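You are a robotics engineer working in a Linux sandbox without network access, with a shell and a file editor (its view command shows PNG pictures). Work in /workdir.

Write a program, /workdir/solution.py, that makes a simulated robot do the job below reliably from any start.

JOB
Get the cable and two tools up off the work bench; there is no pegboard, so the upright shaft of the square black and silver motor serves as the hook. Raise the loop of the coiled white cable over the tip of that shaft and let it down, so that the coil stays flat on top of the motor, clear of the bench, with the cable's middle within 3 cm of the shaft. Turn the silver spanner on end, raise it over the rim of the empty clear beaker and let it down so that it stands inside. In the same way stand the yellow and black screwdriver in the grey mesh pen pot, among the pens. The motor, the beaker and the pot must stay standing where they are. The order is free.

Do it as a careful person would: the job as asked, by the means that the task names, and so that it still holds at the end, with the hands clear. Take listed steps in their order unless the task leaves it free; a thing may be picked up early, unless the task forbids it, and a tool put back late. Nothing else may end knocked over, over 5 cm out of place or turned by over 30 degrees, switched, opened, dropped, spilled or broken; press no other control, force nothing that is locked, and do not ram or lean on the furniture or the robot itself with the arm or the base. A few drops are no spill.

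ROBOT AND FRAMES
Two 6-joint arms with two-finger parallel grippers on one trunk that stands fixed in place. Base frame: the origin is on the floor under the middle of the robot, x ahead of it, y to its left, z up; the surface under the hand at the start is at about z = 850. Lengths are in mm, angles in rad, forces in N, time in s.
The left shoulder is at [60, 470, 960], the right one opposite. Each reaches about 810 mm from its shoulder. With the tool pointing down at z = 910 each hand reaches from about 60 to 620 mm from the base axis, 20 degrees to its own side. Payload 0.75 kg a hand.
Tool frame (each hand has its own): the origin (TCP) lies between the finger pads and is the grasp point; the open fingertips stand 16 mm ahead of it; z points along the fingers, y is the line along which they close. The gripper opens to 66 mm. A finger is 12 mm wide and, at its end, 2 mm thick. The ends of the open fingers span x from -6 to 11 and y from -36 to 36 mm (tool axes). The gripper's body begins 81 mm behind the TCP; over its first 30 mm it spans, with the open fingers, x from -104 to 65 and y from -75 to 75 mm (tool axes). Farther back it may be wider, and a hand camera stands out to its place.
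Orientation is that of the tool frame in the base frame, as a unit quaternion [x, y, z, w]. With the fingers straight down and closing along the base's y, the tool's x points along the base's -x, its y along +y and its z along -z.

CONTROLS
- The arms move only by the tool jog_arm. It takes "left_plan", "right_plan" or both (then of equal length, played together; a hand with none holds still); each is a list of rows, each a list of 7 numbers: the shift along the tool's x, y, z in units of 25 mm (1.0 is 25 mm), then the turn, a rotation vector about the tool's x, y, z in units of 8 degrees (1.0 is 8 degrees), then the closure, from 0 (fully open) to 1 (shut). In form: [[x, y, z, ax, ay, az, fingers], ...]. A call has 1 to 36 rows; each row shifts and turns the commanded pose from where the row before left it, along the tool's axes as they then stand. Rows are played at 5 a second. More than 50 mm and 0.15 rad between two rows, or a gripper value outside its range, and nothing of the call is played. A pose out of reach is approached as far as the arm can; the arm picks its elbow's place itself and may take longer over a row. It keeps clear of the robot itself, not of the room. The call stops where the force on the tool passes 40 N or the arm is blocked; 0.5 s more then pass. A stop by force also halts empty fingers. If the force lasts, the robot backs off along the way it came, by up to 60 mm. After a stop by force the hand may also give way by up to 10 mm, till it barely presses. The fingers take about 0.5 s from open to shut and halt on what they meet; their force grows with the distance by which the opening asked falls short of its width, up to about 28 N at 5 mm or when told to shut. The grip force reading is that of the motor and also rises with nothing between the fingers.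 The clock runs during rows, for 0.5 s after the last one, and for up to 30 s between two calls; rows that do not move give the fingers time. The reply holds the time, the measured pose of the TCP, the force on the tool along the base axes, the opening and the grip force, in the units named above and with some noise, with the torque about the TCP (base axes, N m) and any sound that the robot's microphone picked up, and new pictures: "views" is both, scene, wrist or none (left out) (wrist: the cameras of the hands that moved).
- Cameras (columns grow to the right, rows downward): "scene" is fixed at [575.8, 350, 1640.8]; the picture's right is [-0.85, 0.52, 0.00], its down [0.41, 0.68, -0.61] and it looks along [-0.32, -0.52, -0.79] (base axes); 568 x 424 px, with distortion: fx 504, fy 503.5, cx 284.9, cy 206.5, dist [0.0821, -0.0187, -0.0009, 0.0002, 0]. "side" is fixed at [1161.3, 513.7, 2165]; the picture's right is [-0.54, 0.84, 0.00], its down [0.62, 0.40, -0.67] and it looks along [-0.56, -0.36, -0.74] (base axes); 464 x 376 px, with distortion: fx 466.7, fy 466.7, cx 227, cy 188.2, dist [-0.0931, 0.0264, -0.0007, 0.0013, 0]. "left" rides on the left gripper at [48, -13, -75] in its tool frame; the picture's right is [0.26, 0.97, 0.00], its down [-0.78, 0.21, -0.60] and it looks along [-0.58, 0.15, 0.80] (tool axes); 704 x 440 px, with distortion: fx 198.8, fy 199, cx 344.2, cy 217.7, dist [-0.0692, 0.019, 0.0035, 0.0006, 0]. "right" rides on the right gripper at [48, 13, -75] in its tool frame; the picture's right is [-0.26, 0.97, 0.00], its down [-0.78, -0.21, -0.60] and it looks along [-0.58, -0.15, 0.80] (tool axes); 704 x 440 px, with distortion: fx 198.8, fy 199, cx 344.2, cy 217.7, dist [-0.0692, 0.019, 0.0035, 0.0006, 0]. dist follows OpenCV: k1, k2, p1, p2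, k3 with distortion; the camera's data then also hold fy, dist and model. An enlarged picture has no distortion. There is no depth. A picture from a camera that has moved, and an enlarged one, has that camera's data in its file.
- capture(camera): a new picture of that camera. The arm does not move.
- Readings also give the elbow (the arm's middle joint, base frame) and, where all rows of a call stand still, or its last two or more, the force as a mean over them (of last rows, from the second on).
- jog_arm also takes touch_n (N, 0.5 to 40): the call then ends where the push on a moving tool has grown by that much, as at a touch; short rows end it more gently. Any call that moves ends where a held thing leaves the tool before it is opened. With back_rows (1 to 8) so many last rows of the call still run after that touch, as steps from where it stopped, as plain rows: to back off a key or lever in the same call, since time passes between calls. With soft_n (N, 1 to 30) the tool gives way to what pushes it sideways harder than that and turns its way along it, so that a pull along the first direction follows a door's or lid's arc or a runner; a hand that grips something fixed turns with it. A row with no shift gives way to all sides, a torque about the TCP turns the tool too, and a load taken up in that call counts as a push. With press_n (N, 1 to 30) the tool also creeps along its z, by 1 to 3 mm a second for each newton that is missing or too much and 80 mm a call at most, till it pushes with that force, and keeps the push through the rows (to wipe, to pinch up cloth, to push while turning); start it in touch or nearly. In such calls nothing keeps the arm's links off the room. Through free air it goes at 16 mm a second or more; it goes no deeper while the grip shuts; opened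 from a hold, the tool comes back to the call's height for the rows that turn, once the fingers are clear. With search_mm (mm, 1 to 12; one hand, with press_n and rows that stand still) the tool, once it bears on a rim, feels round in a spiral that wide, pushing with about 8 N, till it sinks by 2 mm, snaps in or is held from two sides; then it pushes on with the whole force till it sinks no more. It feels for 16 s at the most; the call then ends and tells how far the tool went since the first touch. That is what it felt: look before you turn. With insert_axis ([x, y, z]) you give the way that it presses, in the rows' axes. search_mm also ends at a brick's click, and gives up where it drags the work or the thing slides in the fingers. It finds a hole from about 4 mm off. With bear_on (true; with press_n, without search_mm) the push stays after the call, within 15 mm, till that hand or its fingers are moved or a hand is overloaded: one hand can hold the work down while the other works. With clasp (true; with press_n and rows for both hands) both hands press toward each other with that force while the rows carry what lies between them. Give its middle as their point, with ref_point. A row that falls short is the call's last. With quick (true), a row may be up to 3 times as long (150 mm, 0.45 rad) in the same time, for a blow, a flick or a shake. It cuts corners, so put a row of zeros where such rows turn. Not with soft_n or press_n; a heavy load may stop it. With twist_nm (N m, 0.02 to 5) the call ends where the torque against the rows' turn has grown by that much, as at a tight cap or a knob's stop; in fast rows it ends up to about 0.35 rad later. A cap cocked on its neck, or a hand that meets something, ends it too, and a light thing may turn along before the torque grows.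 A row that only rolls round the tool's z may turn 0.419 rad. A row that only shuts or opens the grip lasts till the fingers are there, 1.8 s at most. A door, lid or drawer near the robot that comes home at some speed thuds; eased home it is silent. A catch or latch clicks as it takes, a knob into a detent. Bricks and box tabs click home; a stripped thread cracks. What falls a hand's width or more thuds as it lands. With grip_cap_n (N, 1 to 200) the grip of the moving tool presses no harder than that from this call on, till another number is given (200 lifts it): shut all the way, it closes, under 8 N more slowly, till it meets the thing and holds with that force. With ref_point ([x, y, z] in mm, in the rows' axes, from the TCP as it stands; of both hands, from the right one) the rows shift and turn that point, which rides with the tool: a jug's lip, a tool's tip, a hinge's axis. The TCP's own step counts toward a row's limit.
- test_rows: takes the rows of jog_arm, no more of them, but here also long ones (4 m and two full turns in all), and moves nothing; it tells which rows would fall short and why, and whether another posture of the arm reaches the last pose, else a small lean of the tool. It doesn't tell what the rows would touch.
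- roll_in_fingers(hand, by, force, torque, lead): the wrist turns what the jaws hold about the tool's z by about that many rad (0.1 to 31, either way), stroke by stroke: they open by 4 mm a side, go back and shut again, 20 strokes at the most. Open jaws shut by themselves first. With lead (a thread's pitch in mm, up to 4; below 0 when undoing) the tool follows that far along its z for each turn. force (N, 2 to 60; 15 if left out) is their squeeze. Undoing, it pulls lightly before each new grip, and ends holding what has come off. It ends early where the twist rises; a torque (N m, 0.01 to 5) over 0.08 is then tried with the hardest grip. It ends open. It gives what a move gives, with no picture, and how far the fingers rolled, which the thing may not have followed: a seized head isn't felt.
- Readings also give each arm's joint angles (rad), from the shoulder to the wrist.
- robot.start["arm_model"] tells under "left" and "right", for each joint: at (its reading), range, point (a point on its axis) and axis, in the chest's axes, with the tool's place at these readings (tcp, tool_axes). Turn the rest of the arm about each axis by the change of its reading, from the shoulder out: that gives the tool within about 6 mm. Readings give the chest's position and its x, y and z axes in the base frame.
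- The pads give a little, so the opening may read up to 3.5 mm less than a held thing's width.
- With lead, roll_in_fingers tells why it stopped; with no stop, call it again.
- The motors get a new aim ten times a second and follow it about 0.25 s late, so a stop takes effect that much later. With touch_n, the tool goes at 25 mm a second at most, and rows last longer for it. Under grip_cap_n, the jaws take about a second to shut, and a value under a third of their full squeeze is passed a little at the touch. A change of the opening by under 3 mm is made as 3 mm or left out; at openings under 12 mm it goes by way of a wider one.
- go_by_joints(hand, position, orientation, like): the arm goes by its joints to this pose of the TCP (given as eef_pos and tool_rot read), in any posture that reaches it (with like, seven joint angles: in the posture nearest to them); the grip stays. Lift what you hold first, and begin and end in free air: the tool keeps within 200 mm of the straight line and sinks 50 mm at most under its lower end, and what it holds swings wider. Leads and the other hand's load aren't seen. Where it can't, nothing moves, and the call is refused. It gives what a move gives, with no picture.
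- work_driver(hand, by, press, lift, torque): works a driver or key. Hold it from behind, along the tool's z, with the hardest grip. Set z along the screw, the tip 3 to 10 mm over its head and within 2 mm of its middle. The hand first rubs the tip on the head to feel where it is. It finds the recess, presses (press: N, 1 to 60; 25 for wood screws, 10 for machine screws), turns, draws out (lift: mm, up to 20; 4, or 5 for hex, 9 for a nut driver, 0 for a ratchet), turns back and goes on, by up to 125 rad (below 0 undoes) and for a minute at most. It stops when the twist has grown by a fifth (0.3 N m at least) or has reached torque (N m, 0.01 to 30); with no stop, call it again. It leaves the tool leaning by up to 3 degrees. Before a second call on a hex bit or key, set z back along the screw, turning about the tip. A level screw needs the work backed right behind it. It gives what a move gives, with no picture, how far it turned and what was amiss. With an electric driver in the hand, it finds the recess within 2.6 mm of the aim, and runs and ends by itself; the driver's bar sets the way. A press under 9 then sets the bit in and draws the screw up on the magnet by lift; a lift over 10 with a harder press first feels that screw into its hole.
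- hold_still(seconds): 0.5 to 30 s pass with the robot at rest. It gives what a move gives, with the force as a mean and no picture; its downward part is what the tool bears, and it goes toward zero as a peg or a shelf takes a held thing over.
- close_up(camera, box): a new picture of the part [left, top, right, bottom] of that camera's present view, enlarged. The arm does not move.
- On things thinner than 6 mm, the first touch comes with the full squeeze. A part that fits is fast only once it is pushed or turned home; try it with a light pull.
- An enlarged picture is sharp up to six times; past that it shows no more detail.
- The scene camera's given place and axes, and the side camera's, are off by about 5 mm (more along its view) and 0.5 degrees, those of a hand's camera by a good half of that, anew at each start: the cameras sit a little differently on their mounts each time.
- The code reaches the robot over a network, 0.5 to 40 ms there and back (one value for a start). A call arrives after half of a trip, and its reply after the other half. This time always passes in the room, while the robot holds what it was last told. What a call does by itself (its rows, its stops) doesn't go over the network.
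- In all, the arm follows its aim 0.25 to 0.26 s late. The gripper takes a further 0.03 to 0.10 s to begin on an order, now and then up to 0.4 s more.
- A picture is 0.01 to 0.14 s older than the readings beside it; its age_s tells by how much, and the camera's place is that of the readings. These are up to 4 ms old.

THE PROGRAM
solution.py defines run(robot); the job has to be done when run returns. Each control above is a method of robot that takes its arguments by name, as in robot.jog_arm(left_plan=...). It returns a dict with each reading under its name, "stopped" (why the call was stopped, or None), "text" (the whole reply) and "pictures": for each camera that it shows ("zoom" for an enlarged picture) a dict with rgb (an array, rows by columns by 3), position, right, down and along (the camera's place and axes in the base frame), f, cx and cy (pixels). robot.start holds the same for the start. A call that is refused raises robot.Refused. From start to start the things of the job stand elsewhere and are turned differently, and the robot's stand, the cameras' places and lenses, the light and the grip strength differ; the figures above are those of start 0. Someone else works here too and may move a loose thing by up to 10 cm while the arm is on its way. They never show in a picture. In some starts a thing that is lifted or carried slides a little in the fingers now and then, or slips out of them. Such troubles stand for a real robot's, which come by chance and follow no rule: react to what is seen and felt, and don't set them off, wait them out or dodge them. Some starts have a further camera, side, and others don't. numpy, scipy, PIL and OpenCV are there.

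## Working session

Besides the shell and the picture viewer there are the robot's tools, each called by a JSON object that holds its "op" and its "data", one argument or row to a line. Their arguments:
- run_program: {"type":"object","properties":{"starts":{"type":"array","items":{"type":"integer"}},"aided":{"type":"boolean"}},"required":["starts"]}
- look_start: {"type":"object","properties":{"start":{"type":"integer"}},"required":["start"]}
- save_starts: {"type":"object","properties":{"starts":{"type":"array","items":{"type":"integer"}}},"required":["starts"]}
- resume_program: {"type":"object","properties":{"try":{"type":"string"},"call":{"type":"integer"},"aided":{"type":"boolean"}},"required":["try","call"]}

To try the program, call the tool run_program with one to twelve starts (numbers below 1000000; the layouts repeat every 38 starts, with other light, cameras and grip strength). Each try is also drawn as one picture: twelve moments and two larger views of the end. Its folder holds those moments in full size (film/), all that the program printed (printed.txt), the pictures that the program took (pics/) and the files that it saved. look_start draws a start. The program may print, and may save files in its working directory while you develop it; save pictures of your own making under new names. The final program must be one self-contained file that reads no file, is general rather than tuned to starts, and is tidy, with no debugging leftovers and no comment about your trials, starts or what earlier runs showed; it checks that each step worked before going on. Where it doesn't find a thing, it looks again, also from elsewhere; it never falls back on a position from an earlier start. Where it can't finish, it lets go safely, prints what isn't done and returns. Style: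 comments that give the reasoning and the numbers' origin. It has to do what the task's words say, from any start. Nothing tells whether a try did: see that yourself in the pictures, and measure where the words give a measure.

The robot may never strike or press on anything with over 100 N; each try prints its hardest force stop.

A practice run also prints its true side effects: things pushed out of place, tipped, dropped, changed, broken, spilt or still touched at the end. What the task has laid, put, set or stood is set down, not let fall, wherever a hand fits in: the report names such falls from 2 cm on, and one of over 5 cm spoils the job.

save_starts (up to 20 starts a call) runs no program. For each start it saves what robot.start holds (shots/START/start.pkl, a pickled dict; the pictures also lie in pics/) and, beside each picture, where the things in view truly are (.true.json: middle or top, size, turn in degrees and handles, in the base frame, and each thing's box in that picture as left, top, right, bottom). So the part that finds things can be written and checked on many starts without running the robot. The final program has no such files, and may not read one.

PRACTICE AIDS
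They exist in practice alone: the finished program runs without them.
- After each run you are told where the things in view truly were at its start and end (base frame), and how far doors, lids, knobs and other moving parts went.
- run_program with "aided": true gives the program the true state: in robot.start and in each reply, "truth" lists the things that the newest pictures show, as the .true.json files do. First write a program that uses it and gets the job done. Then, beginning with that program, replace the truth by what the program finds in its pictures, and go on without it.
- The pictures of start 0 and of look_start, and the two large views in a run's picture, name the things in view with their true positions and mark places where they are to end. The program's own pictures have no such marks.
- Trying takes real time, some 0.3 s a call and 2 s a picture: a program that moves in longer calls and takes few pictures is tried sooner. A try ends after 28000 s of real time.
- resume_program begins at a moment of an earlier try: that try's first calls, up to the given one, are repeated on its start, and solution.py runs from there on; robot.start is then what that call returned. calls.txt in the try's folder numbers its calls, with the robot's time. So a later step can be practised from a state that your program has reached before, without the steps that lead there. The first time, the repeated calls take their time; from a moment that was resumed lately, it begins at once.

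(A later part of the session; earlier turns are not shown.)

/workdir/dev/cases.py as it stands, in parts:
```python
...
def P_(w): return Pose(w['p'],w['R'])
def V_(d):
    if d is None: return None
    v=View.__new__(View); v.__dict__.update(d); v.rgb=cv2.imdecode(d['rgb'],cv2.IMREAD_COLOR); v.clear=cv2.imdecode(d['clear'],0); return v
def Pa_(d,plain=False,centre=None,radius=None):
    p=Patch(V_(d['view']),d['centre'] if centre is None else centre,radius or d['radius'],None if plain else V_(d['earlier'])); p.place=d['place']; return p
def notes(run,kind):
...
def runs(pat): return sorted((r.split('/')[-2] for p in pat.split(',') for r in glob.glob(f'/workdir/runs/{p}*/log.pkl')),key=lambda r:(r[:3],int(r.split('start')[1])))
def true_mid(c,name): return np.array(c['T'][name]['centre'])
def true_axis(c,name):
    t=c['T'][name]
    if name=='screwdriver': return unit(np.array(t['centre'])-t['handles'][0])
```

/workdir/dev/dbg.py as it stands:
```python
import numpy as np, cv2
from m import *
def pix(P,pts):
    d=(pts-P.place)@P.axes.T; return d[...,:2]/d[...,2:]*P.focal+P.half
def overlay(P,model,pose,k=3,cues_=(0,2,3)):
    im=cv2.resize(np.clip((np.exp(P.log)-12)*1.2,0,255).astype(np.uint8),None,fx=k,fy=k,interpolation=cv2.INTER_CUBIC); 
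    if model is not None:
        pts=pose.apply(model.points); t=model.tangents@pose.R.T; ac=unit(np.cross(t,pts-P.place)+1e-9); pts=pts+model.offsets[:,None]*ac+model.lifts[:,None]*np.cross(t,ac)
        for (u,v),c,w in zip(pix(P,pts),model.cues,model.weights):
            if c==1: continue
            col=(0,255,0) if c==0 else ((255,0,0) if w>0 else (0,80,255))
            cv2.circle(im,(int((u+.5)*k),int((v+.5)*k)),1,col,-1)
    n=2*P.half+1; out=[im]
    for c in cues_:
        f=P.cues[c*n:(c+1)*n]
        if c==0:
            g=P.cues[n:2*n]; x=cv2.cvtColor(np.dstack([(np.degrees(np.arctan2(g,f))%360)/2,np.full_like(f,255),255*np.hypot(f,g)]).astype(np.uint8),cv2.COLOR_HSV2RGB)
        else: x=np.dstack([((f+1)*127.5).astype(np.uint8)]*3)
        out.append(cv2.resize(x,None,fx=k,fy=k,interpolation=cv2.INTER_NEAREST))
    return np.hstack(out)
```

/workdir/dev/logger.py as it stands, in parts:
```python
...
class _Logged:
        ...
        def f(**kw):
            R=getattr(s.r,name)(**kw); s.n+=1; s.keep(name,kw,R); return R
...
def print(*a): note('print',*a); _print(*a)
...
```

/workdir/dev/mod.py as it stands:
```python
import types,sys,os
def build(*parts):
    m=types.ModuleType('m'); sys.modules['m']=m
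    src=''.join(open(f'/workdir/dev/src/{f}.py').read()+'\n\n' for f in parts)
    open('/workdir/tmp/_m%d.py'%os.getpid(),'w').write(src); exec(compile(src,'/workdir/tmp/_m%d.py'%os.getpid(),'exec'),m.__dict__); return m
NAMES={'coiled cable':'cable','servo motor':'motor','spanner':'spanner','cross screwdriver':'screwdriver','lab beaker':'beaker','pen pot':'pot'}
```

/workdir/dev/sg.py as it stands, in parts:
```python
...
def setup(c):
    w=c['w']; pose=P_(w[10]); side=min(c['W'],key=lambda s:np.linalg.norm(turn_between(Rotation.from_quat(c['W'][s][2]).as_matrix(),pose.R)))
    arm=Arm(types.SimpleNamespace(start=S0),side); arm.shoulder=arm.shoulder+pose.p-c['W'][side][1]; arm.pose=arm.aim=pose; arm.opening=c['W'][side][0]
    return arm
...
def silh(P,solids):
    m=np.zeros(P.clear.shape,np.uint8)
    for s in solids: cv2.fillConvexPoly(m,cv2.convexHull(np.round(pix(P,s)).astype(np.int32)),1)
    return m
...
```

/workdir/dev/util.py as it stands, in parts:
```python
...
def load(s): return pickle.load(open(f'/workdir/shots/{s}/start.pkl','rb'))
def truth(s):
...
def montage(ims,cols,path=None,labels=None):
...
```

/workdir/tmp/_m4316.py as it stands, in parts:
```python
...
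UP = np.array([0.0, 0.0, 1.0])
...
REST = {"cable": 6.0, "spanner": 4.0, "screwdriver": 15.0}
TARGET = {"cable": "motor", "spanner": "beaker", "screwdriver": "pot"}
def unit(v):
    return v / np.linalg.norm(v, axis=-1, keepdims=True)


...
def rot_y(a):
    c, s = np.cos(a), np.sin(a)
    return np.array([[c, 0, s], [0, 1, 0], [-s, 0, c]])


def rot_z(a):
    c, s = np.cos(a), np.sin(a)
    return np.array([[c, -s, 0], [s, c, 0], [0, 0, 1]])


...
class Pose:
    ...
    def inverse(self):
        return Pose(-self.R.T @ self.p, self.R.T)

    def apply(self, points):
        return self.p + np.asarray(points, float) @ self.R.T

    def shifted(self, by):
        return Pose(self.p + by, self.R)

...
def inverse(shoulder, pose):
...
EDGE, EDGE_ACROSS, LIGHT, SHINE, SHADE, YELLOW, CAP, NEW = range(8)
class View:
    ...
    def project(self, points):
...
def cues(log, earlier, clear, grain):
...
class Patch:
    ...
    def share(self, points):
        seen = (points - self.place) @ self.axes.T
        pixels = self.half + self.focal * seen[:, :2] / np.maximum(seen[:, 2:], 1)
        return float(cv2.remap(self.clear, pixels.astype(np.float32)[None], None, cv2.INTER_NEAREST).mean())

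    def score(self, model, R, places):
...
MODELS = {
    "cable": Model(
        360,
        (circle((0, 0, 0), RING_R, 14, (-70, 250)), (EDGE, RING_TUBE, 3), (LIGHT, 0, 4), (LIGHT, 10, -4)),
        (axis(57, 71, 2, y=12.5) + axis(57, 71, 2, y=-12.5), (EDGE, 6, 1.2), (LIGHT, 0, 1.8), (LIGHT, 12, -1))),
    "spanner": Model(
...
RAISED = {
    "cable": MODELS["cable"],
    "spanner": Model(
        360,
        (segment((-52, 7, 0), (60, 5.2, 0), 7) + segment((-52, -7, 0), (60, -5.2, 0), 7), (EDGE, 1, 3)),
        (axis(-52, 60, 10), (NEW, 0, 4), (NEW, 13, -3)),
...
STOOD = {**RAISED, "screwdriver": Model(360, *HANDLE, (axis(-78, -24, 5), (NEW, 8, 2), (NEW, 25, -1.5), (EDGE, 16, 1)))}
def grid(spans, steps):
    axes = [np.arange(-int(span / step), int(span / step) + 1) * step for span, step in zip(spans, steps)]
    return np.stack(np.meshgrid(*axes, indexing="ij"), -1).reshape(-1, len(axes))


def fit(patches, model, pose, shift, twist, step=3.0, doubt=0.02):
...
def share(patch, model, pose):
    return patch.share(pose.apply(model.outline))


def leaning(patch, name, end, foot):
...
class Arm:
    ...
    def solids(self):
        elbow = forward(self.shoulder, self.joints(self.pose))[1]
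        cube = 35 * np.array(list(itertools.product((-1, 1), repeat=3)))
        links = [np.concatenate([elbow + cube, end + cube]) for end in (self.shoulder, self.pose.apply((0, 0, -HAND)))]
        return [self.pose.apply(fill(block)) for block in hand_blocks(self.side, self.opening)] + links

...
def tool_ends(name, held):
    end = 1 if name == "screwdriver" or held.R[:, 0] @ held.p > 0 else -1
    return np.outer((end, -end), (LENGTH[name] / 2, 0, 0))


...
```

View /workdir/tmp/a.png

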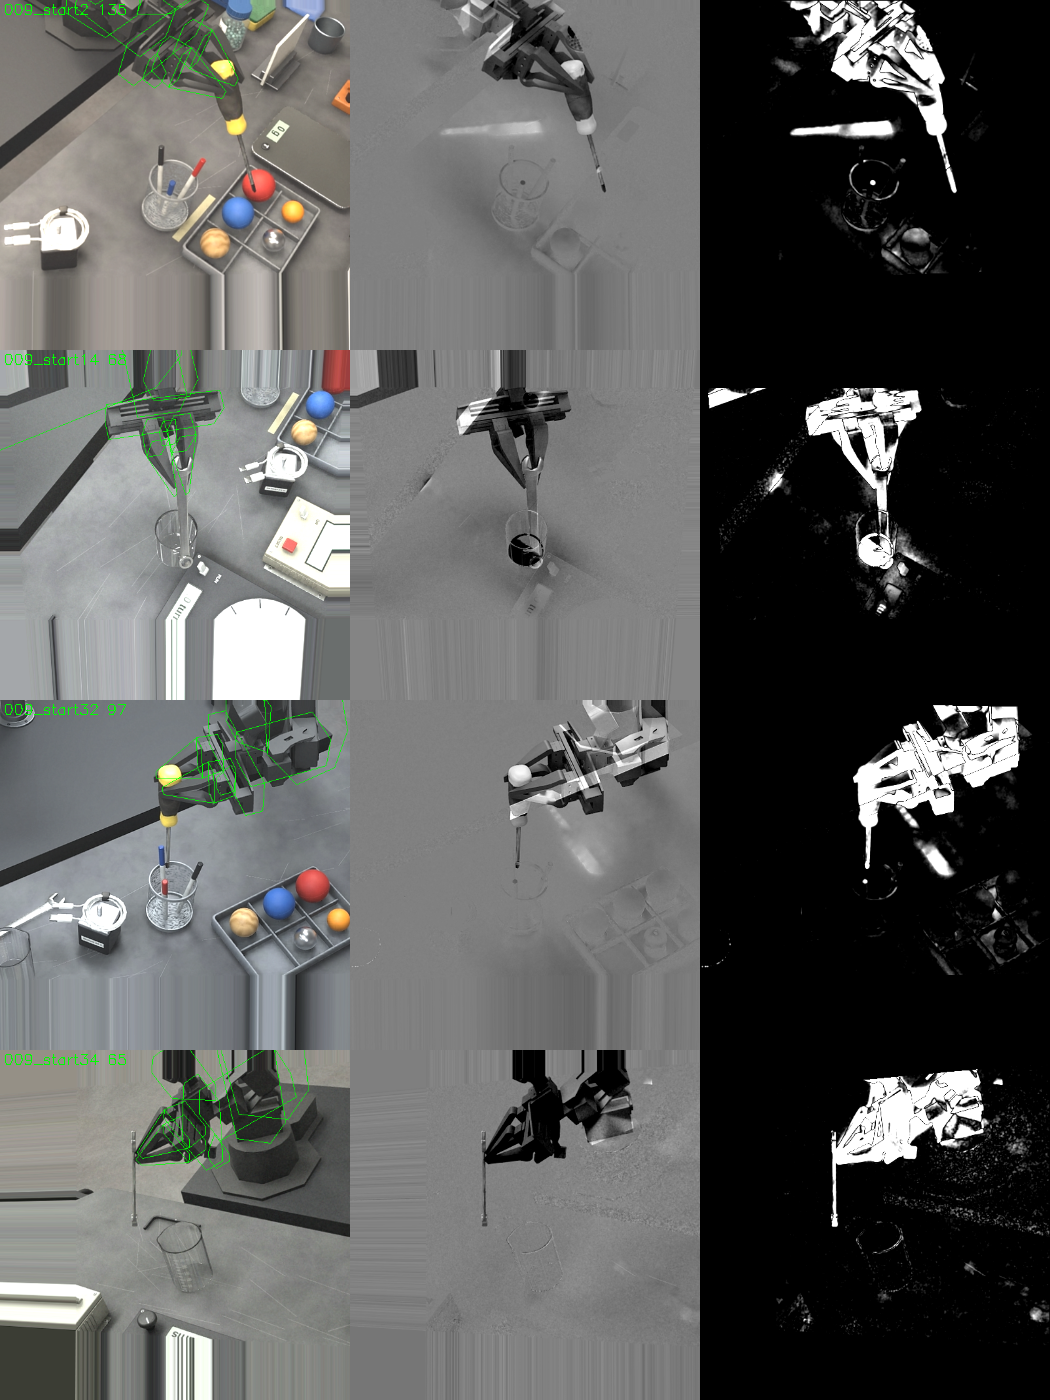

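```bash
cd /workdir/dev; cat > sg2.py <<'E'
from sg import *
import multiprocessing as mp, time
def views(d):
    v,e=V_(d['view']),V_(d['earlier']); v.clear[:]=255
    n,lab=cv2.connectedComponents((e.clear==0).astype(np.uint8)); ghost=np.zeros_like(e.clear)
    for k in range(1,n):
        m=lab==k
        if m.mean()<.25: ghost[m]=255
    ghost=cv2.dilate(ghost,np.ones((7,7),np.uint8))
    e.rgb=np.where(ghost[...,None]>0,cv2.medianBlur(e.rgb,121),e.rgb); e.clear[ghost>0]=255
    return v,e
def mk(d,v,e,solids=None):
    if solids is not None:
        sk=v.place-d['place']; v.clear[:]=255
        for s in solids:
            px=v.project(s+sk); px=px[px[:,0]>-1e4]
            if len(px)>2: cv2.fillConvexPoly(v.clear,cv2.convexHull(px.astype(np.int32)),0)
    p=Patch(v,d['centre'],d['radius'],e); p.place=d['place']; return p
def hand_offset(patches,tcp,solids,height,nb=5,ringw=9,doubt=.05):
    moves=grid((48,48,height),(2,2,4)); total=-doubt*((moves/(48,48,20))**2).sum(1)
    for P in patches:
        inner=silh(P,solids[:nb]); ring=cv2.dilate(inner,cv2.getStructuringElement(cv2.MORPH_ELLIPSE,(2*ringw+1,)*2))>silh(P,solids)
        n=2*P.half+1; new=2*P.cues[NEW*n:]-P.clear
        k=(inner/max(inner.sum(),1)-ring/max(ring.sum(),1)).astype(np.float32)/2
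        resp=cv2.matchTemplate(np.pad(new,80),k,cv2.TM_CCORR)
        total=total+cv2.remap(resp,(80+pix(P,tcp+moves)-pix(P,tcp)).astype(np.float32)[None],None,cv2.INTER_LINEAR)[0]
    return total.max(),moves[total.argmax()]
def slipped(patches,name,tool,held,height,win=8,slide=20,pd=.1):
    model=RAISED[name]; hinge=Pose(np.array([0,0,16-REST[name]]),np.eye(3)); best=(-9,None,0)
    sl=np.arange(-slide,slide+1,5.); g=grid((win,win,0),(4,4,1))
    for pivot,swing in itertools.product(np.radians(np.arange(-72,73,4)),np.radians((-6,-3,0,3,6))):
        pose=tool@hinge@Pose(np.zeros(3),rot_z(swing)@rot_y(pivot))@hinge.inverse()@held
        if name!='cable':
            tip,top=(tool.inverse()@pose).apply(tool_ends(name,held))
            if unit(tip-top)[2]<-.6: continue
        ax=pose.R[:,0] if name!='cable' else tool.R[:,0]
        mv=(sl[:,None,None]*ax+g).reshape(-1,3)
        sc=sum(P.score(model,pose.R,pose.p+mv) for P in patches)-pd*abs(pivot)-.02*((sl[:,None]/slide)**2+(g**2).sum(1)/win**2).ravel()
        if sc.max()>best[0]: best=(sc.max(),pose.shifted(mv[sc.argmax()]),pivot)
    s,p=fit(patches,model,best[1],(5,5,height),(.06,.06,.06 if name!='cable' else .2),3.0)
    return s,p,best[2]
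def one(a):
    r,i,opt=a; c=notes(r,'sight')[i]; w=c['w']; name=w[1]; arm=setup(c); held=arm.pose.inverse()@P_(w[5]); t0=time.time()
    ds=w[8][:opt.get('ncam',2)]; ve=[views(d) for d in ds]; Ps=[mk(d,*x) for d,x in zip(ds,ve)]
    two=len(Ps)>1 and not w[9]
    hs,off=hand_offset(Ps,arm.pose.p,arm.solids(),opt.get('hz',16)*two,**opt.get('h',{}))
    arm.pose=arm.pose.shifted(off); arm.shoulder=arm.shoulder+off
    Ps=[mk(d,*x,arm.solids()) for d,x in zip(ds,ve)]
    s,seen,piv=slipped(Ps,name,arm.pose,held,opt.get('tz',6)*two,**opt.get('s',{})); vis=sum(share(P,RAISED[name],seen) for P in Ps)
    def err(seen):
        mid=seen.apply((21.5*(name=='cable'),0,0)); e=(mid-w[7]['p']*(1,1,0))-(true_mid(c,name)-true_mid(c,TARGET[name])*(1,1,0)); a=true_axis(c,name)
        if a is not None: et=e+102*(seen.R[:,0]-a)
        else: et=e
        return np.hypot(*et[:2]),et[2]
    im=None
    if opt.get('im'):
        P=Ps[0]; im=overlay(P,RAISED[name],seen,1,()).copy()
        for sl in arm.solids()[:8]: cv2.polylines(im,[cv2.convexHull(np.round(pix(P,sl)).astype(np.int32))],True,(255,255,0),1)
        u,v=pix(P,(seen.p+arm.pose.p)/2).astype(int); h=105; im=np.pad(im,((h,h),(h,h),(0,0)))[v:v+2*h,u:u+2*h]
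    return dict(r=r,n=c['n'],name=name,rest=w[9],nv=len(Ps),hs=hs/len(Ps),off=off,s=s/max(vis,1e-3),vis=vis,piv=np.degrees(piv),e=err(seen),old=err(P_(w[6])),im=im,t=time.time()-t0)
def go(opt,pat='009',names=TARGET):
    jobs=[(r,i,opt) for r in runs(pat) for i,c in enumerate(notes(r,'sight')) if c['w'][1] in names]
    with mp.Pool(2) as p: return p.map(one,jobs)
def table(R):
    for name in TARGET:
        for rest in (False,True):
            X=[x for x in R if x['name']==name and x['rest']==rest]
            if X: print(name,rest,' | '.join('%s/%d h%.2f %.2f v%.1f p%d e%.0f(%.0f) z%.0f'%(x['r'][9:],x['n'],x['hs'],x['s'],x['vis'],x['piv'],x['e'][0],x['old'][0],x['e'][1]) for x in X))
def summ(R):
    return '  '.join('%s%s %.1f/%.0f/%.0f z%.1f'%(name[:2],'r'*rest,*np.percentile([x['e'][0] for x in X],(50,90,100)),np.sqrt(np.mean([x['e'][1]**2 for x in X]))) for name in TARGET for rest in (False,True) for X in [[x for x in R if x['name']==name and x['rest']==rest]] if X)
if __name__=='__main__':
    R=go(dict(im=1)); table(R); print(summ(R),np.mean([x['t'] for x in R]))
    X=[x for x in R if x['name']=='spanner']; montage([x['im'] for x in X],7,'../tmp/a.png',['%s %d'%(x['r'][9:],x['n']) for x in X])
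E
time python sg2.py
```

```text
cable False 2/28 h0.34 0.70 v1.2 p8 e12(2) z-20 | 3/27 h0.28 0.33 v1.8 p-64 e30(1) z-42 | 9/28 h0.30 0.37 v1.6 p12 e8(2) z-8 | 9/31 h0.29 0.51 v1.4 p12 e3(5) z-1 | 14/26 h0.39 0.70 v1.2 p-4 e5(2) z-11 | 14/30 h0.38 0.64 v1.5 p8 e3(2) z-11 | 18/26 h0.33 0.34 v0.9 p44 e19(6) z2 | 18/29 h0.37 0.61 v0.9 p44 e7(2) z-6 | 21/27 h0.29 0.71 v1.7 p4 e3(3) z-4 | 21/31 h0.36 0.67 v1.7 p4 e2(2) z2 | 24/28 h0.26 0.56 v1.6 p0 e1(3) z-2 | 24/31 h0.28 0.58 v1.6 p0 e6(3) z3 | 24/34 h0.30 0.59 v1.4 p0 e0(2) z-4 | 24/38 h0.33 0.66 v1.4 p0 e0(1) z3 | 24/41 h0.30 0.63 v1.6 p8 e0(3) z-0 | 25/25 h0.32 0.59 v1.7 p0 e2(2) z-0 | 25/29 h0.30 0.62 v1.7 p-4 e1(2) z3 | 27/41 h0.25 0.54 v1.8 p72 e8(2) z-24 | 27/45 h0.27 0.61 v1.6 p-48 e6(3) z-10 | 27/162 h0.26 0.51 v1.6 p0 e2(3) z-6 | 27/166 h0.22 0.62 v1.6 p0 e3(2) z-5 | 32/25 h0.35 0.58 v0.7 p0 e3(2) z-2 | 33/42 h0.32 0.32 v0.9 p-20 e43(4) z-7 | 34/26 h0.24 0.59 v1.5 p16 e1(1) z-5
cable True 2/36 h0.29 0.86 v1.2 p0 e2(2) z-5 | 3/34 h0.39 0.49 v1.6 p-28 e9(3) z-23 | 9/37 h0.35 0.77 v1.4 p0 e3(4) z-3 | 14/36 h0.34 0.91 v1.6 p0 e3(3) z-1 | 18/36 h0.36 0.91 v0.8 p0 e13(9) z-15 | 21/37 h0.34 0.69 v1.8 p8 e3(5) z-5 | 24/47 h0.35 0.63 v1.7 p12 e4(2) z-4 | 25/37 h0.26 0.63 v1.7 p4 e1(0) z-4 | 27/172 h0.28 0.69 v1.7 p-4 e1(4) z-6 | 32/33 h0.27 0.79 v0.7 p0 e4(1) z-1 | 33/48 h0.37 0.52 v0.9 p-44 e24(4) z-21 | 34/33 h0.28 0.18 v1.3 p44 e46(2) z11
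spanner False 3/64 h0.51 0.74 v1.4 p4 e5(4) z1 | 9/66 h0.59 0.94 v1.5 p4 e1(4) z0 | 14/64 h0.57 0.55 v1.4 p-44 e2(27) z-1 | 14/68 h0.61 0.67 v1.4 p-48 e3(18) z-2 | 18/67 h0.60 0.84 v1.3 p0 e1(3) z-0 | 21/66 h0.53 0.78 v1.7 p8 e3(2) z-15 | 24/77 h0.59 0.89 v0.7 p4 e16(13) z14 | 25/83 h0.66 0.84 v1.5 p-8 e5(3) z-7 | 25/87 h0.61 0.93 v1.4 p0 e2(4) z-2 | 27/78 h0.66 0.83 v0.8 p8 e6(8) z5 | 32/151 h0.51 0.79 v0.9 p0 e12(28) z2 | 32/154 h0.51 0.80 v0.8 p4 e9(53) z-5 | 32/158 h0.53 0.81 v0.8 p8 e8(76) z-12 | 32/162 h0.23 0.69 v0.9 p0 e21(90) z-9 | 32/165 h0.16 0.72 v0.9 p-12 e70(104) z-7 | 32/169 h0.16 0.62 v1.0 p-28 e144(99) z-6 | 32/173 h0.22 0.65 v1.0 p0 e48(96) z-33 | 33/76 h0.65 0.87 v0.8 p0 e10(13) z1 | 33/79 h0.66 0.90 v0.8 p0 e4(9) z6 | 33/96 h0.60 0.89 v0.8 p-4 e14(6) z-7 | 33/99 h0.64 0.94 v0.8 p0 e4(8) z3 | 34/65 h0.60 0.78 v1.5 p-28 e5(41) z-8 | 34/68 h0.60 0.63 v1.8 p-28 e11(37) z-23 | 34/72 h0.61 0.58 v1.8 p-28 e13(33) z-18 | 34/76 h0.54 0.44 v1.8 p-12 e5(16) z-5
spanner True 3/76 h0.62 0.72 v1.6 p0 e2(4) z-21 | 9/75 h0.51 0.84 v1.3 p4 e5(2) z-0 | 18/75 h0.45 0.72 v1.2 p4 e4(5) z4 | 21/77 h0.58 0.69 v1.7 p0 e1(3) z-22 | 24/85 h0.52 0.67 v1.5 p8 e1(6) z-9 | 25/97 h0.56 0.68 v1.4 p4 e1(3) z4 | 27/86 h0.49 0.79 v1.2 p4 e8(3) z-1 | 33/90 h0.64 0.78 v0.8 p-4 e7(16) z-2 | 33/109 h0.31 0.57 v1.5 p0 e6(2) z2
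screwdriver False 2/135 h0.48 0.78 v1.8 p-36 e5(108) z15 | 2/138 h0.47 0.69 v1.9 p-40 e7(133) z12 | 2/142 h0.65 0.67 v0.9 p-32 e15(69) z4 | 2/146 h0.39 0.73 v1.8 p-40 e9(71) z12 | 2/150 h0.49 0.73 v1.8 p-20 e5(81) z12 | 2/154 h0.47 0.78 v1.8 p-28 e4(39) z7 | 2/158 h0.48 0.46 v1.8 p-12 e10(32) z14 | 2/161 h0.48 0.69 v1.8 p-12 e10(6) z11 | 3/106 h0.54 0.88 v1.8 p-4 e10(9) z4 | 9/124 h0.50 0.54 v0.9 p-4 e21(14) z24 | 9/127 h0.56 0.62 v0.9 p-4 e19(22) z35 | 9/136 h0.60 0.78 v0.9 p0 e10(14) z10 | 14/109 h0.41 0.94 v0.9 p-4 e19(9) z10 | 14/113 h0.44 0.81 v1.0 p0 e19(7) z8 | 18/106 h0.41 0.82 v1.7 p-4 e11(11) z3 | 18/109 h0.44 0.82 v1.6 p4 e10(11) z4 | 21/107 h0.48 0.85 v1.9 p0 e14(15) z3 | 24/117 h0.51 0.74 v1.8 p0 e8(11) z3 | 25/130 h0.58 0.66 v1.4 p4 e7(10) z7 | 25/133 h0.57 0.67 v1.5 p4 e7(9) z1 | 27/117 h0.37 0.61 v1.8 p0 e13(15) z12 | 27/121 h0.45 0.76 v1.8 p4 e11(13) z5 | 32/97 h0.59 0.80 v1.8 p-4 e11(12) z5 | 33/140 h0.60 0.71 v1.8 p-4 e12(11) z6 | 34/180 h0.47 0.67 v1.8 p-4 e13(13) z12 | 34/184 h0.49 0.68 v1.8 p0 e11(13) z6
screwdriver True 3/117 h0.49 0.56 v1.9 p4 e8(11) z9 | 9/146 h0.48 0.36 v1.9 p-4 e8(8) z14 | 14/122 h0.41 0.52 v1.8 p0 e12(14) z3 | 18/118 h0.41 0.63 v1.6 p4 e10(24) z8 | 21/116 h0.46 0.50 v1.8 p4 e9(18) z8 | 24/129 h0.48 0.49 v1.6 p4 e12(12) z3 | 25/144 h0.52 0.22 v1.0 p4 e23(15) z18 | 27/130 h0.34 0.47 v1.9 p8 e9(10) z10 | 32/107 h0.55 0.33 v1.8 p4 e12(9) z11 | 33/149 h0.55 0.51 v1.8 p4 e12(9) z5 | 34/193 h0.44 0.50 v1.6 p8 e11(32) z10
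ca 3.4/17/43 z11.8  car 3.7/23/46 z11.0  sp 5.8/37/144 z10.9  spr 3.6/7/8 z10.9  sc 10.6/19/21 z11.8  scr 10.7/12/23 z10.2 0.6255493074934059
real	0m35.164s
user	1m3.466s
sys	0m3.271s
```

View /workdir/tmp/a.png

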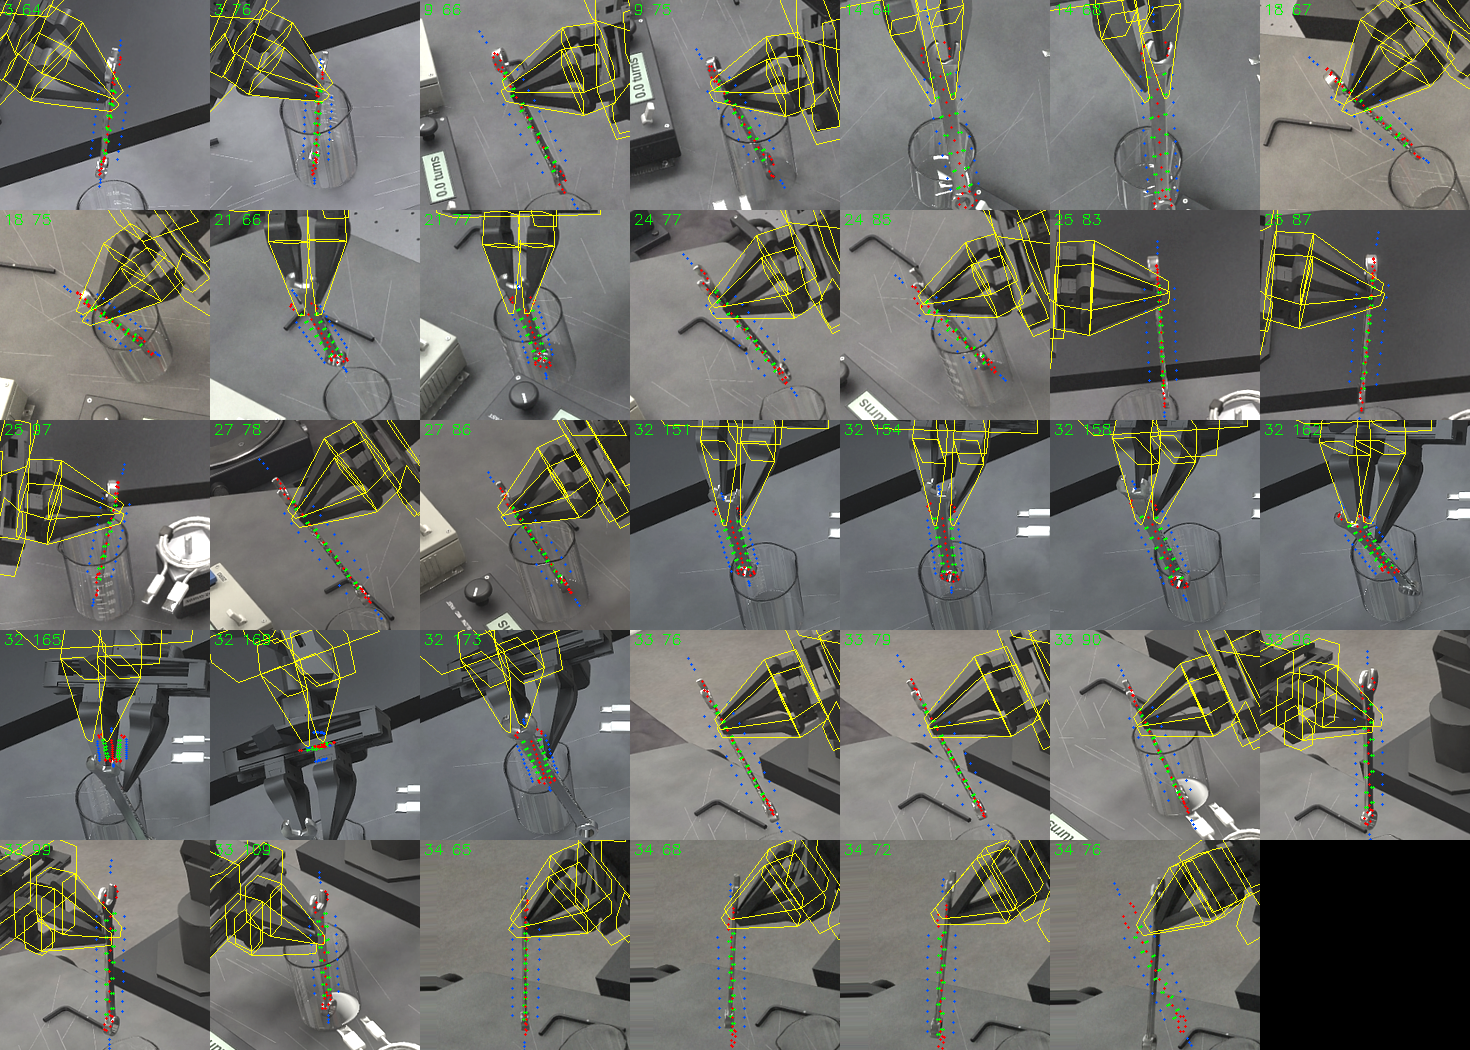

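```bash
cd /workdir/dev; cat > /tmp/t6.py <<'E'
import sys; sys.path.insert(0,'/workdir/dev')
from cases import *
for r in runs('009'):
    for c in notes(r,'sight'):
        w=c['w']
        if w[1]=='screwdriver' and not w[9] and r[9:] in ('3','18','21','24','27','32','33','34'):
            seen=P_(w[6]); t=c['T']['screwdriver']; tool=P_(w[10])
            e=(seen.p-w[7]['p']*(1,1,0))-(true_mid(c,'screwdriver')-true_mid(c,'pot')*(1,1,0)); a=true_axis(c,'screwdriver')
            print(r[9:],c['n'],'e',e,'e_tool',e@tool.R,'axis diff tool',100*(seen.R[:,0]-a)@tool.R,'handle dist %.0f'%np.linalg.norm(true_mid(c,'screwdriver')-t['handles'][0]),t['tilt'],'seen tilt %.0f'%np.degrees(np.arccos(np.hypot(*seen.R[:2,0]))),t['foot_top_z'],'tipz %.0f'%seen.apply((102,0,0))[2], 'pot',w[7]['p']-true_mid(c,'pot'))
print([ (r[9:],c['T']['cable']['tilt']) for r in runs('008,009') for c in notes(r,'sight') if c['w'][1]=='cable'])
E
python /tmp/t6.py; python sg2.py >/dev/null & 
python - <<'E'
import sys; sys.path.insert(0,'/workdir/dev')
from util import *
T=truth(0); print(T['cross screwdriver'],T['pen pot'])
E
wait
```

```text
3 106 e [2.1 0.7 4.4] e_tool [-4.5  1.7  0.8] axis diff tool [-0.3  1.3  7. ] handle dist 57 83 seen tilt 84 [1008.0, 1216.0] tipz 1015 pot [  2.2   5.8 -49. ]
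18 106 e [ 1.5 -0.2  3.2] e_tool [-3.2  1.5 -0.2] axis diff tool [-0.5  3.4  9.2] handle dist 57 83 seen tilt 87 [1003.0, 1211.0] tipz 1008 pot [  8.1   6.4 -49. ]
18 109 e [ 0.8 -2.4  5. ] e_tool [-5.4  1.1  1. ] axis diff tool [-0.4  3.5  8.1] handle dist 57 77 seen tilt 81 [1004.0, 1209.0] tipz 1010 pot [ -5.6 -13.5 -49. ]
21 107 e [ 3.3 -1.   2.8] e_tool [-3.2  0.8  3. ] axis diff tool [ 0.  -0.6 11.7] handle dist 56 81 seen tilt 86 [1005.0, 1212.0] tipz 1010 pot [ -3.    2.7 -49. ]
24 117 e [ 5.3 -1.7  5.7] e_tool [-5.6  4.7  3.1] axis diff tool [ 1. -0.  7.] handle dist 57 81 seen tilt 85 [1002.0, 1208.0] tipz 1009 pot [ -3.9  -2.6 -49. ]
27 117 e [ 1.4 -5.   4.5] e_tool [-5.7 -1.3  3.4] axis diff tool [-2.   8.8  7.3] handle dist 56 87 seen tilt 87 [1014.0, 1219.0] tipz 1020 pot [ -2.1   6.7 -49. ]
27 121 e [ 0.2 -1.9  4.7] e_tool [-4.9 -1.  -0.5] axis diff tool [-3.   5.   9.8] handle dist 56 78 seen tilt 84 [1006.0, 1212.0] tipz 1012 pot [  4.6  -8.2 -49. ]
32 97 e [-1.1 -1.5  5.5] e_tool [-5.7 -0.7  1. ] axis diff tool [-0.7 -0.6  9.8] handle dist 57 84 seen tilt 87 [1000.0, 1207.0] tipz 1007 pot [  1.4 -11.4 -49. ]
33 140 e [ 2.3 -4.2  7.3] e_tool [-8.4  1.2  2.2] axis diff tool [-1.4 -3.6  5.4] handle dist 56 84 seen tilt 84 [1002.0, 1209.0] tipz 1011 pot [ -0.   -9.5 -49. ]
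34 180 e [ 4.3 -1.9  8. ] e_tool [-8.5  0.5  3.6] axis diff tool [-0.7  1.4  8.4] handle dist 56 85 seen tilt 86 [1008.0, 1215.0] tipz 1018 pot [  3.5  13.4 -49. ]
34 184 e [ 3.3 -0.6  6.3] e_tool [-7.   0.2  1.6] axis diff tool [-0.9  1.2  9.4] handle dist 56 79 seen tilt 83 [1003.0, 1211.0] tipz 1012 pot [ 15.    9.4 -49. ]
[('1', 9), ('1', 4), ('4', 2), ('4', 4), ('4', 1), ('6', 1), ('6', 2), ('12', 2), ('12', 6), ('12', 1), ('2', 2), ('2', 1), ('3', 1), ('3', 2), ('9', 1), ('9', 3), ('9', 2), ('14', 2), ('14', 4), ('14', 4), ('18', 1), ('18', 7), ('18', 5), ('21', 1), ('21', 7), ('21', 10), ('24', 12), ('24', 6), ('24', 11), ('24', 8), ('24', 2), ('24', 11), ('25', 2), ('25', 8), ('25', 7), ('27', 3), ('27', 5), ('27', 2), ('27', 3), ('27', 5), ('32', 2), ('32', 1), ('33', 1), ('33', 5), ('34', 2), ('34', 0)]
{'name': 'cross screwdriver', 'centre': [297.0, 136.0, 865.0], 'size': [204.0, 34.0, 31.0], 'yaw': 136.0, 'tilt': 0, 'foot_top_z': [850.0, 881.0], 'handles': [[337.0, 96.0, 865.0]], 'box': [243, 238, 300, 251]} {'name': 'pen pot', 'centre': [440.0, 101.0, 899.0], 'size': [80.0, 80.0, 98.0], 'yaw': -90.0, 'tilt': 0, 'foot_top_z': [850.0, 948.0], 'box': [229, 242, 254, 279]}
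```

```bash
cd /workdir/dev; cat > /tmp/t7.py <<'E'
import sys; sys.path.insert(0,'/workdir/dev')
from sg2 import *
R=go({},names=('spanner','screwdriver')); seen=set(); A=[]
for x in R:
    if (x['r'],x['name']) in seen: continue
    seen.add((x['r'],x['name'])); c=[c for c in notes(x['r'],'sight') if c['n']==x['n']][0]
    d=(c['w'][7]['p']-true_mid(c,TARGET[x['name']]))[:2]; A.append([*x['off'],*d])
    print(x['r'][9:],x['name'][:2],x['nv'],x['off'],d.round(),(x['off'][:2]-d).round())
A=np.array(A)
for k in (0,.5,1): print(k,np.sqrt(((A[:,:2]-k*A[:,3:])**2).sum(1).mean()))
E
python /tmp/t7.py
```

```text
2 sc 2 [14  8  0] [2. 0.] [12.  8.]
3 sp 2 [12  8 -4] [8. 2.] [4. 6.]
3 sc 2 [ 2 -2  0] [2. 6.] [-0. -8.]
9 sp 2 [ 2 -8 -4] [ 3. -9.] [-1.  1.]
9 sc 1 [18 36  0] [1. 5.] [17. 31.]
14 sp 2 [ -2 -10  -8] [-4. -3.] [ 2. -7.]
14 sc 1 [  8 -10   0] [ 1. -2.] [ 7. -8.]
18 sp 2 [  4 -16  -8] [  1. -14.] [ 3. -2.]
18 sc 2 [16  6  0] [8. 6.] [ 8. -0.]
21 sp 2 [14  2 -4] [8. 1.] [6. 1.]
21 sc 2 [ 4 -2  0] [-3.  3.] [ 7. -5.]
24 sp 1 [16 -6  0] [ 5. -3.] [11. -3.]
24 sc 2 [-2 -8  0] [-4. -3.] [ 2. -5.]
25 sp 2 [10 20  0] [10. 14.] [0. 6.]
25 sc 2 [-20 -32  -4] [-13.  -7.] [ -7. -25.]
27 sp 1 [10  4  0] [6. 1.] [4. 3.]
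27 sc 2 [10 -4  0] [-2.  7.] [ 12. -11.]
32 sc 2 [  4 -16  -4] [  1. -11.] [ 3. -5.]
32 sp 1 [ 28 -18   0] [14. -6.] [ 14. -12.]
33 sp 1 [ 2 -6  0] [-2.  8.] [  4. -14.]
33 sc 2 [  4 -14   0] [-0. -9.] [ 4. -5.]
34 sp 2 [  0 -24  -4] [-4. -9.] [  4. -15.]
34 sc 2 [-2  2  0] [ 3. 13.] [ -5. -11.]
0 18.58938453503247
0.5 15.471957507171934
1 13.358211821585034
```

```bash
cd /workdir/dev; cat > ip.py <<'E'
from cases import *
ims=[];lab=[]
for r in runs(sys.argv[1]):
    seen=set()
    for c in notes(r,'in place'):
        w=c['w']
        if w[1]!=sys.argv[2] or w[2] in seen: continue
        seen.add(w[2]); P=Pa_(w[7]); s,pose=leaning(P,w[1],np.sign(tool_ends(w[1],P_(w[8]))[0,0]),w[6]+4*UP)
        im=overlay(P,STOOD[w[1]],pose,2,()); u,v=(2*pix(P,w[6]+100*UP)).astype(int); h=150
        ims.append(np.pad(im,((h,h),(h,h),(0,0)))[v:v+2*h,u:u+2*h]); lab.append('%s %s %.2f t%d'%(r[9:],w[2],s,c['T'][w[1]]['tilt']))
montage(ims,5,'../tmp/a.png',lab)
E
python ip.py 009 screwdriver
```

```text
(no output)
```

View /workdir/tmp/a.png

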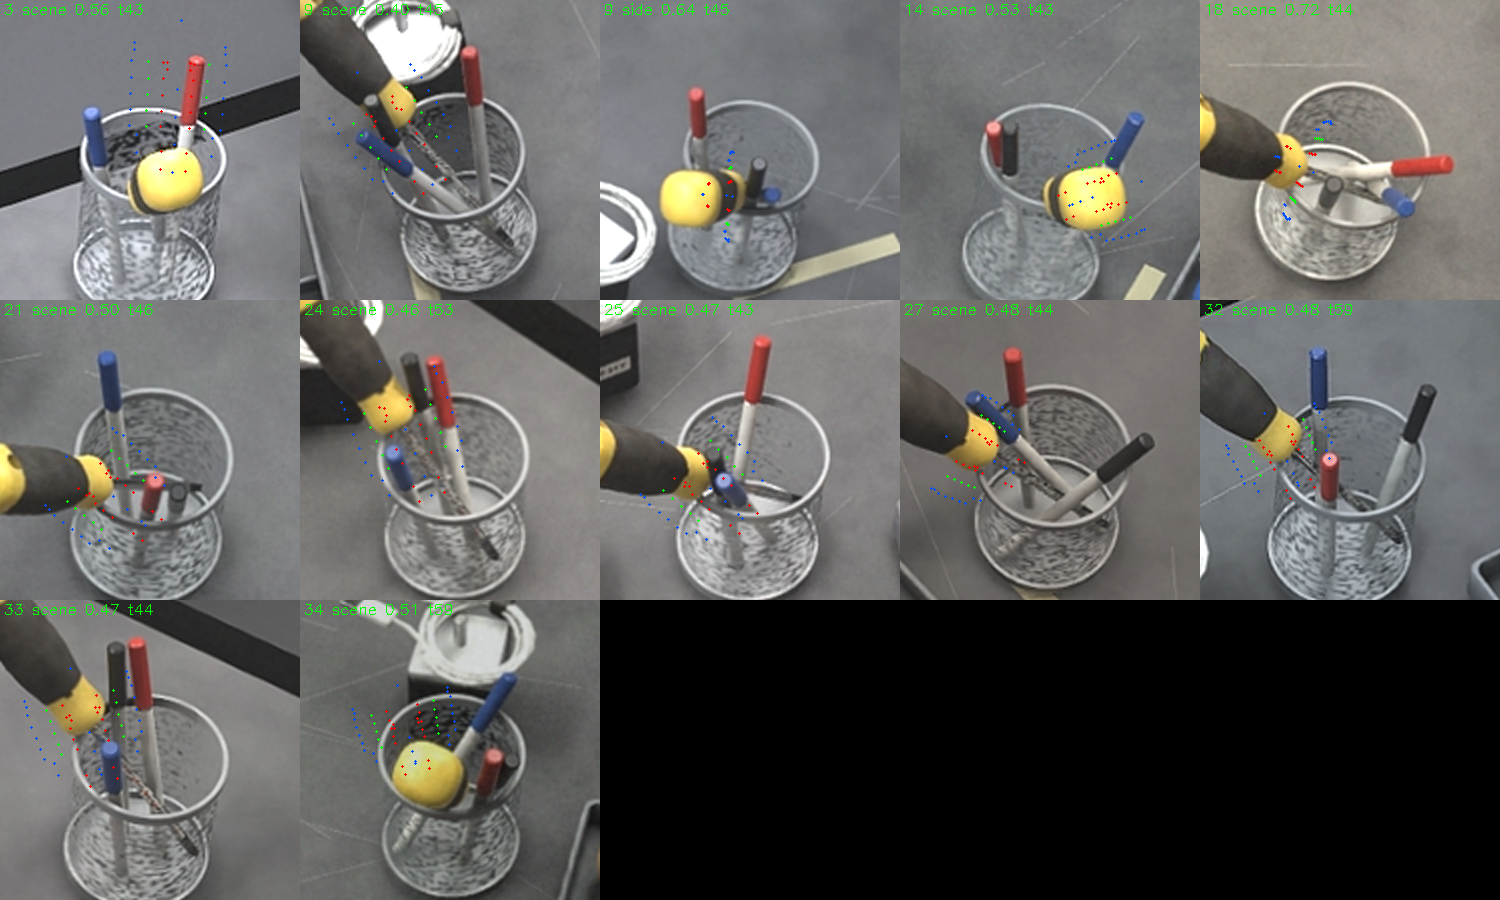

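```bash
cd /workdir/dev; cat > fin.py <<'E'
from lg import *
import glob
for f in sorted(glob.glob(f'/workdir/runs/{sys.argv[1]}*/log.pkl')):
    L=[e for e in pickle.load(open(f,'rb')) if 'R' in e]; T={};T0={}
    for e in L:
        for t in e['R'].get('truth',[]):
            if t['name'] in NAMES and 'centre' in t: T[NAMES[t['name']]]=t; T0.setdefault(NAMES[t['name']],t)
    d=lambda a,b: np.array(T[a]['centre'])-T[b]['centre']
    m=lambda a: np.linalg.norm(np.array(T[a]['centre'])-T0[a]['centre'])
    print('%-14s'%f.split('/')[-2],'calls %3d t%4d'%(len(L),L[-1]['R']['time']),' '.join('%s r%2.0f z%3.0f t%3d |'%(a[:2],np.hypot(*d(a,b)[:2]),T[a]['centre'][2]-850,T[a]['tilt']) for a,b in(('cable','motor'),('spanner','beaker'),('screwdriver','pot'))),'moved %.0f %.0f %.0f'%(m('motor'),m('beaker'),m('pot')))
E
python fin.py 009; cat ../runs/009_start3/printed.txt; tail -3 ../runs/009_start3/calls.txt
```

```text
The cable is in its place at the motor.
The spanner is in its place at the beaker.
The screwdriver is in its place at the pot.
122 237.4 s close_up
123 237.7 s close_up
124 238.1 s close_upTraceback (most recent call last):
  File "/workdir/dev/fin.py", line 10, in <module>
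    print('%-14s'%f.split('/')[-2],'calls %3d t%4d'%(len(L),L[-1]['R']['time']),' '.join('%s r%2.0f z%3.0f t%3d |'%(a[:2],np.hypot(*d(a,b)[:2]),T[a]['centre'][2]-850,T[a]['tilt']) for a,b in(('cable','motor'),('spanner','beaker'),('screwdriver','pot'))),'moved %.0f %.0f %.0f'%(m('motor'),m('beaker'),m('pot')))
                                                            ~~~~~~~~~~^^^^^^^^
KeyError: 'time'
```

```bash
cd /workdir/dev; sed -i "s/L\[-1\]\['R'\]\['time'\]/max(e['R'].get('time',0) for e in L)/" fin.py; python fin.py 009
```

```text
009_start14    calls 148 t 226 ca r 9 z 77 t  0 | sp r103 z 35 t158 | sc r34 z104 t 43 | moved 0 3 0
009_start18    calls 129 t 235 ca r11 z 77 t  0 | sp r19 z 79 t 58 | sc r32 z104 t 44 | moved 0 1 1
009_start2     calls 413 t 738 ca r 9 z 77 t  0 | sp r395 z243 t 35 | sc r150 z 15 t 22 | moved 0 0 81
009_start21    calls 125 t 233 ca r 9 z 77 t  0 | sp r21 z 80 t 58 | sc r32 z104 t 46 | moved 0 0 0
009_start24    calls 138 t 259 ca r12 z 77 t  0 | sp r18 z 80 t 58 | sc r33 z103 t 53 | moved 0 2 1
009_start25    calls 154 t 252 ca r12 z 77 t  0 | sp r20 z 79 t 58 | sc r33 z104 t 43 | moved 0 1 0
009_start27    calls 180 t 309 ca r13 z 77 t  0 | sp r20 z 80 t 58 | sc r33 z104 t 44 | moved 0 0 1
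009_start3     calls 125 t 237 ca r13 z 77 t  0 | sp r19 z 79 t 58 | sc r32 z104 t 43 | moved 0 1 0
009_start32    calls 190 t 285 ca r 8 z 77 t  0 | sp r107 z  4 t  1 | sc r33 z103 t 59 | moved 0 0 0
009_start33    calls 157 t 265 ca r11 z 77 t  0 | sp r20 z 80 t 58 | sc r33 z104 t 44 | moved 0 1 0
009_start34    calls 310 t 613 ca r11 z 77 t  0 | sp r87 z 12 t 90 | sc r15 z 94 t 59 | moved 0 10 0
009_start9     calls 157 t 265 ca r 8 z 77 t  0 | sp r20 z 79 t 57 | sc r32 z104 t 45 | moved 0 1 0
```

```bash
cd /workdir/dev; cat > tc.py <<'E'
from cases import *
ims=[];lab=[]
for c in notes('010_start2','touch'):
    w=c['w']; P=Pa_(w[4]); th=P_(w[3]).shifted(w[2]*UP); tool=P_(w[5])
    s,p=fit([P],MODELS['spanner'],th,(24,24,0),(0,0,.2),doubt=.1); v=share(P,MODELS['spanner'],p)
    im=overlay(P,MODELS['spanner'],p,1,()); ims.append(im); lab.append('%.2f/%.2f %s'%(s,v,((p.p-th.p)@th.R)[:2].round()))
montage(ims,5,'../tmp/a.png',lab)
E
python tc.py
```

```text
(no output)
```

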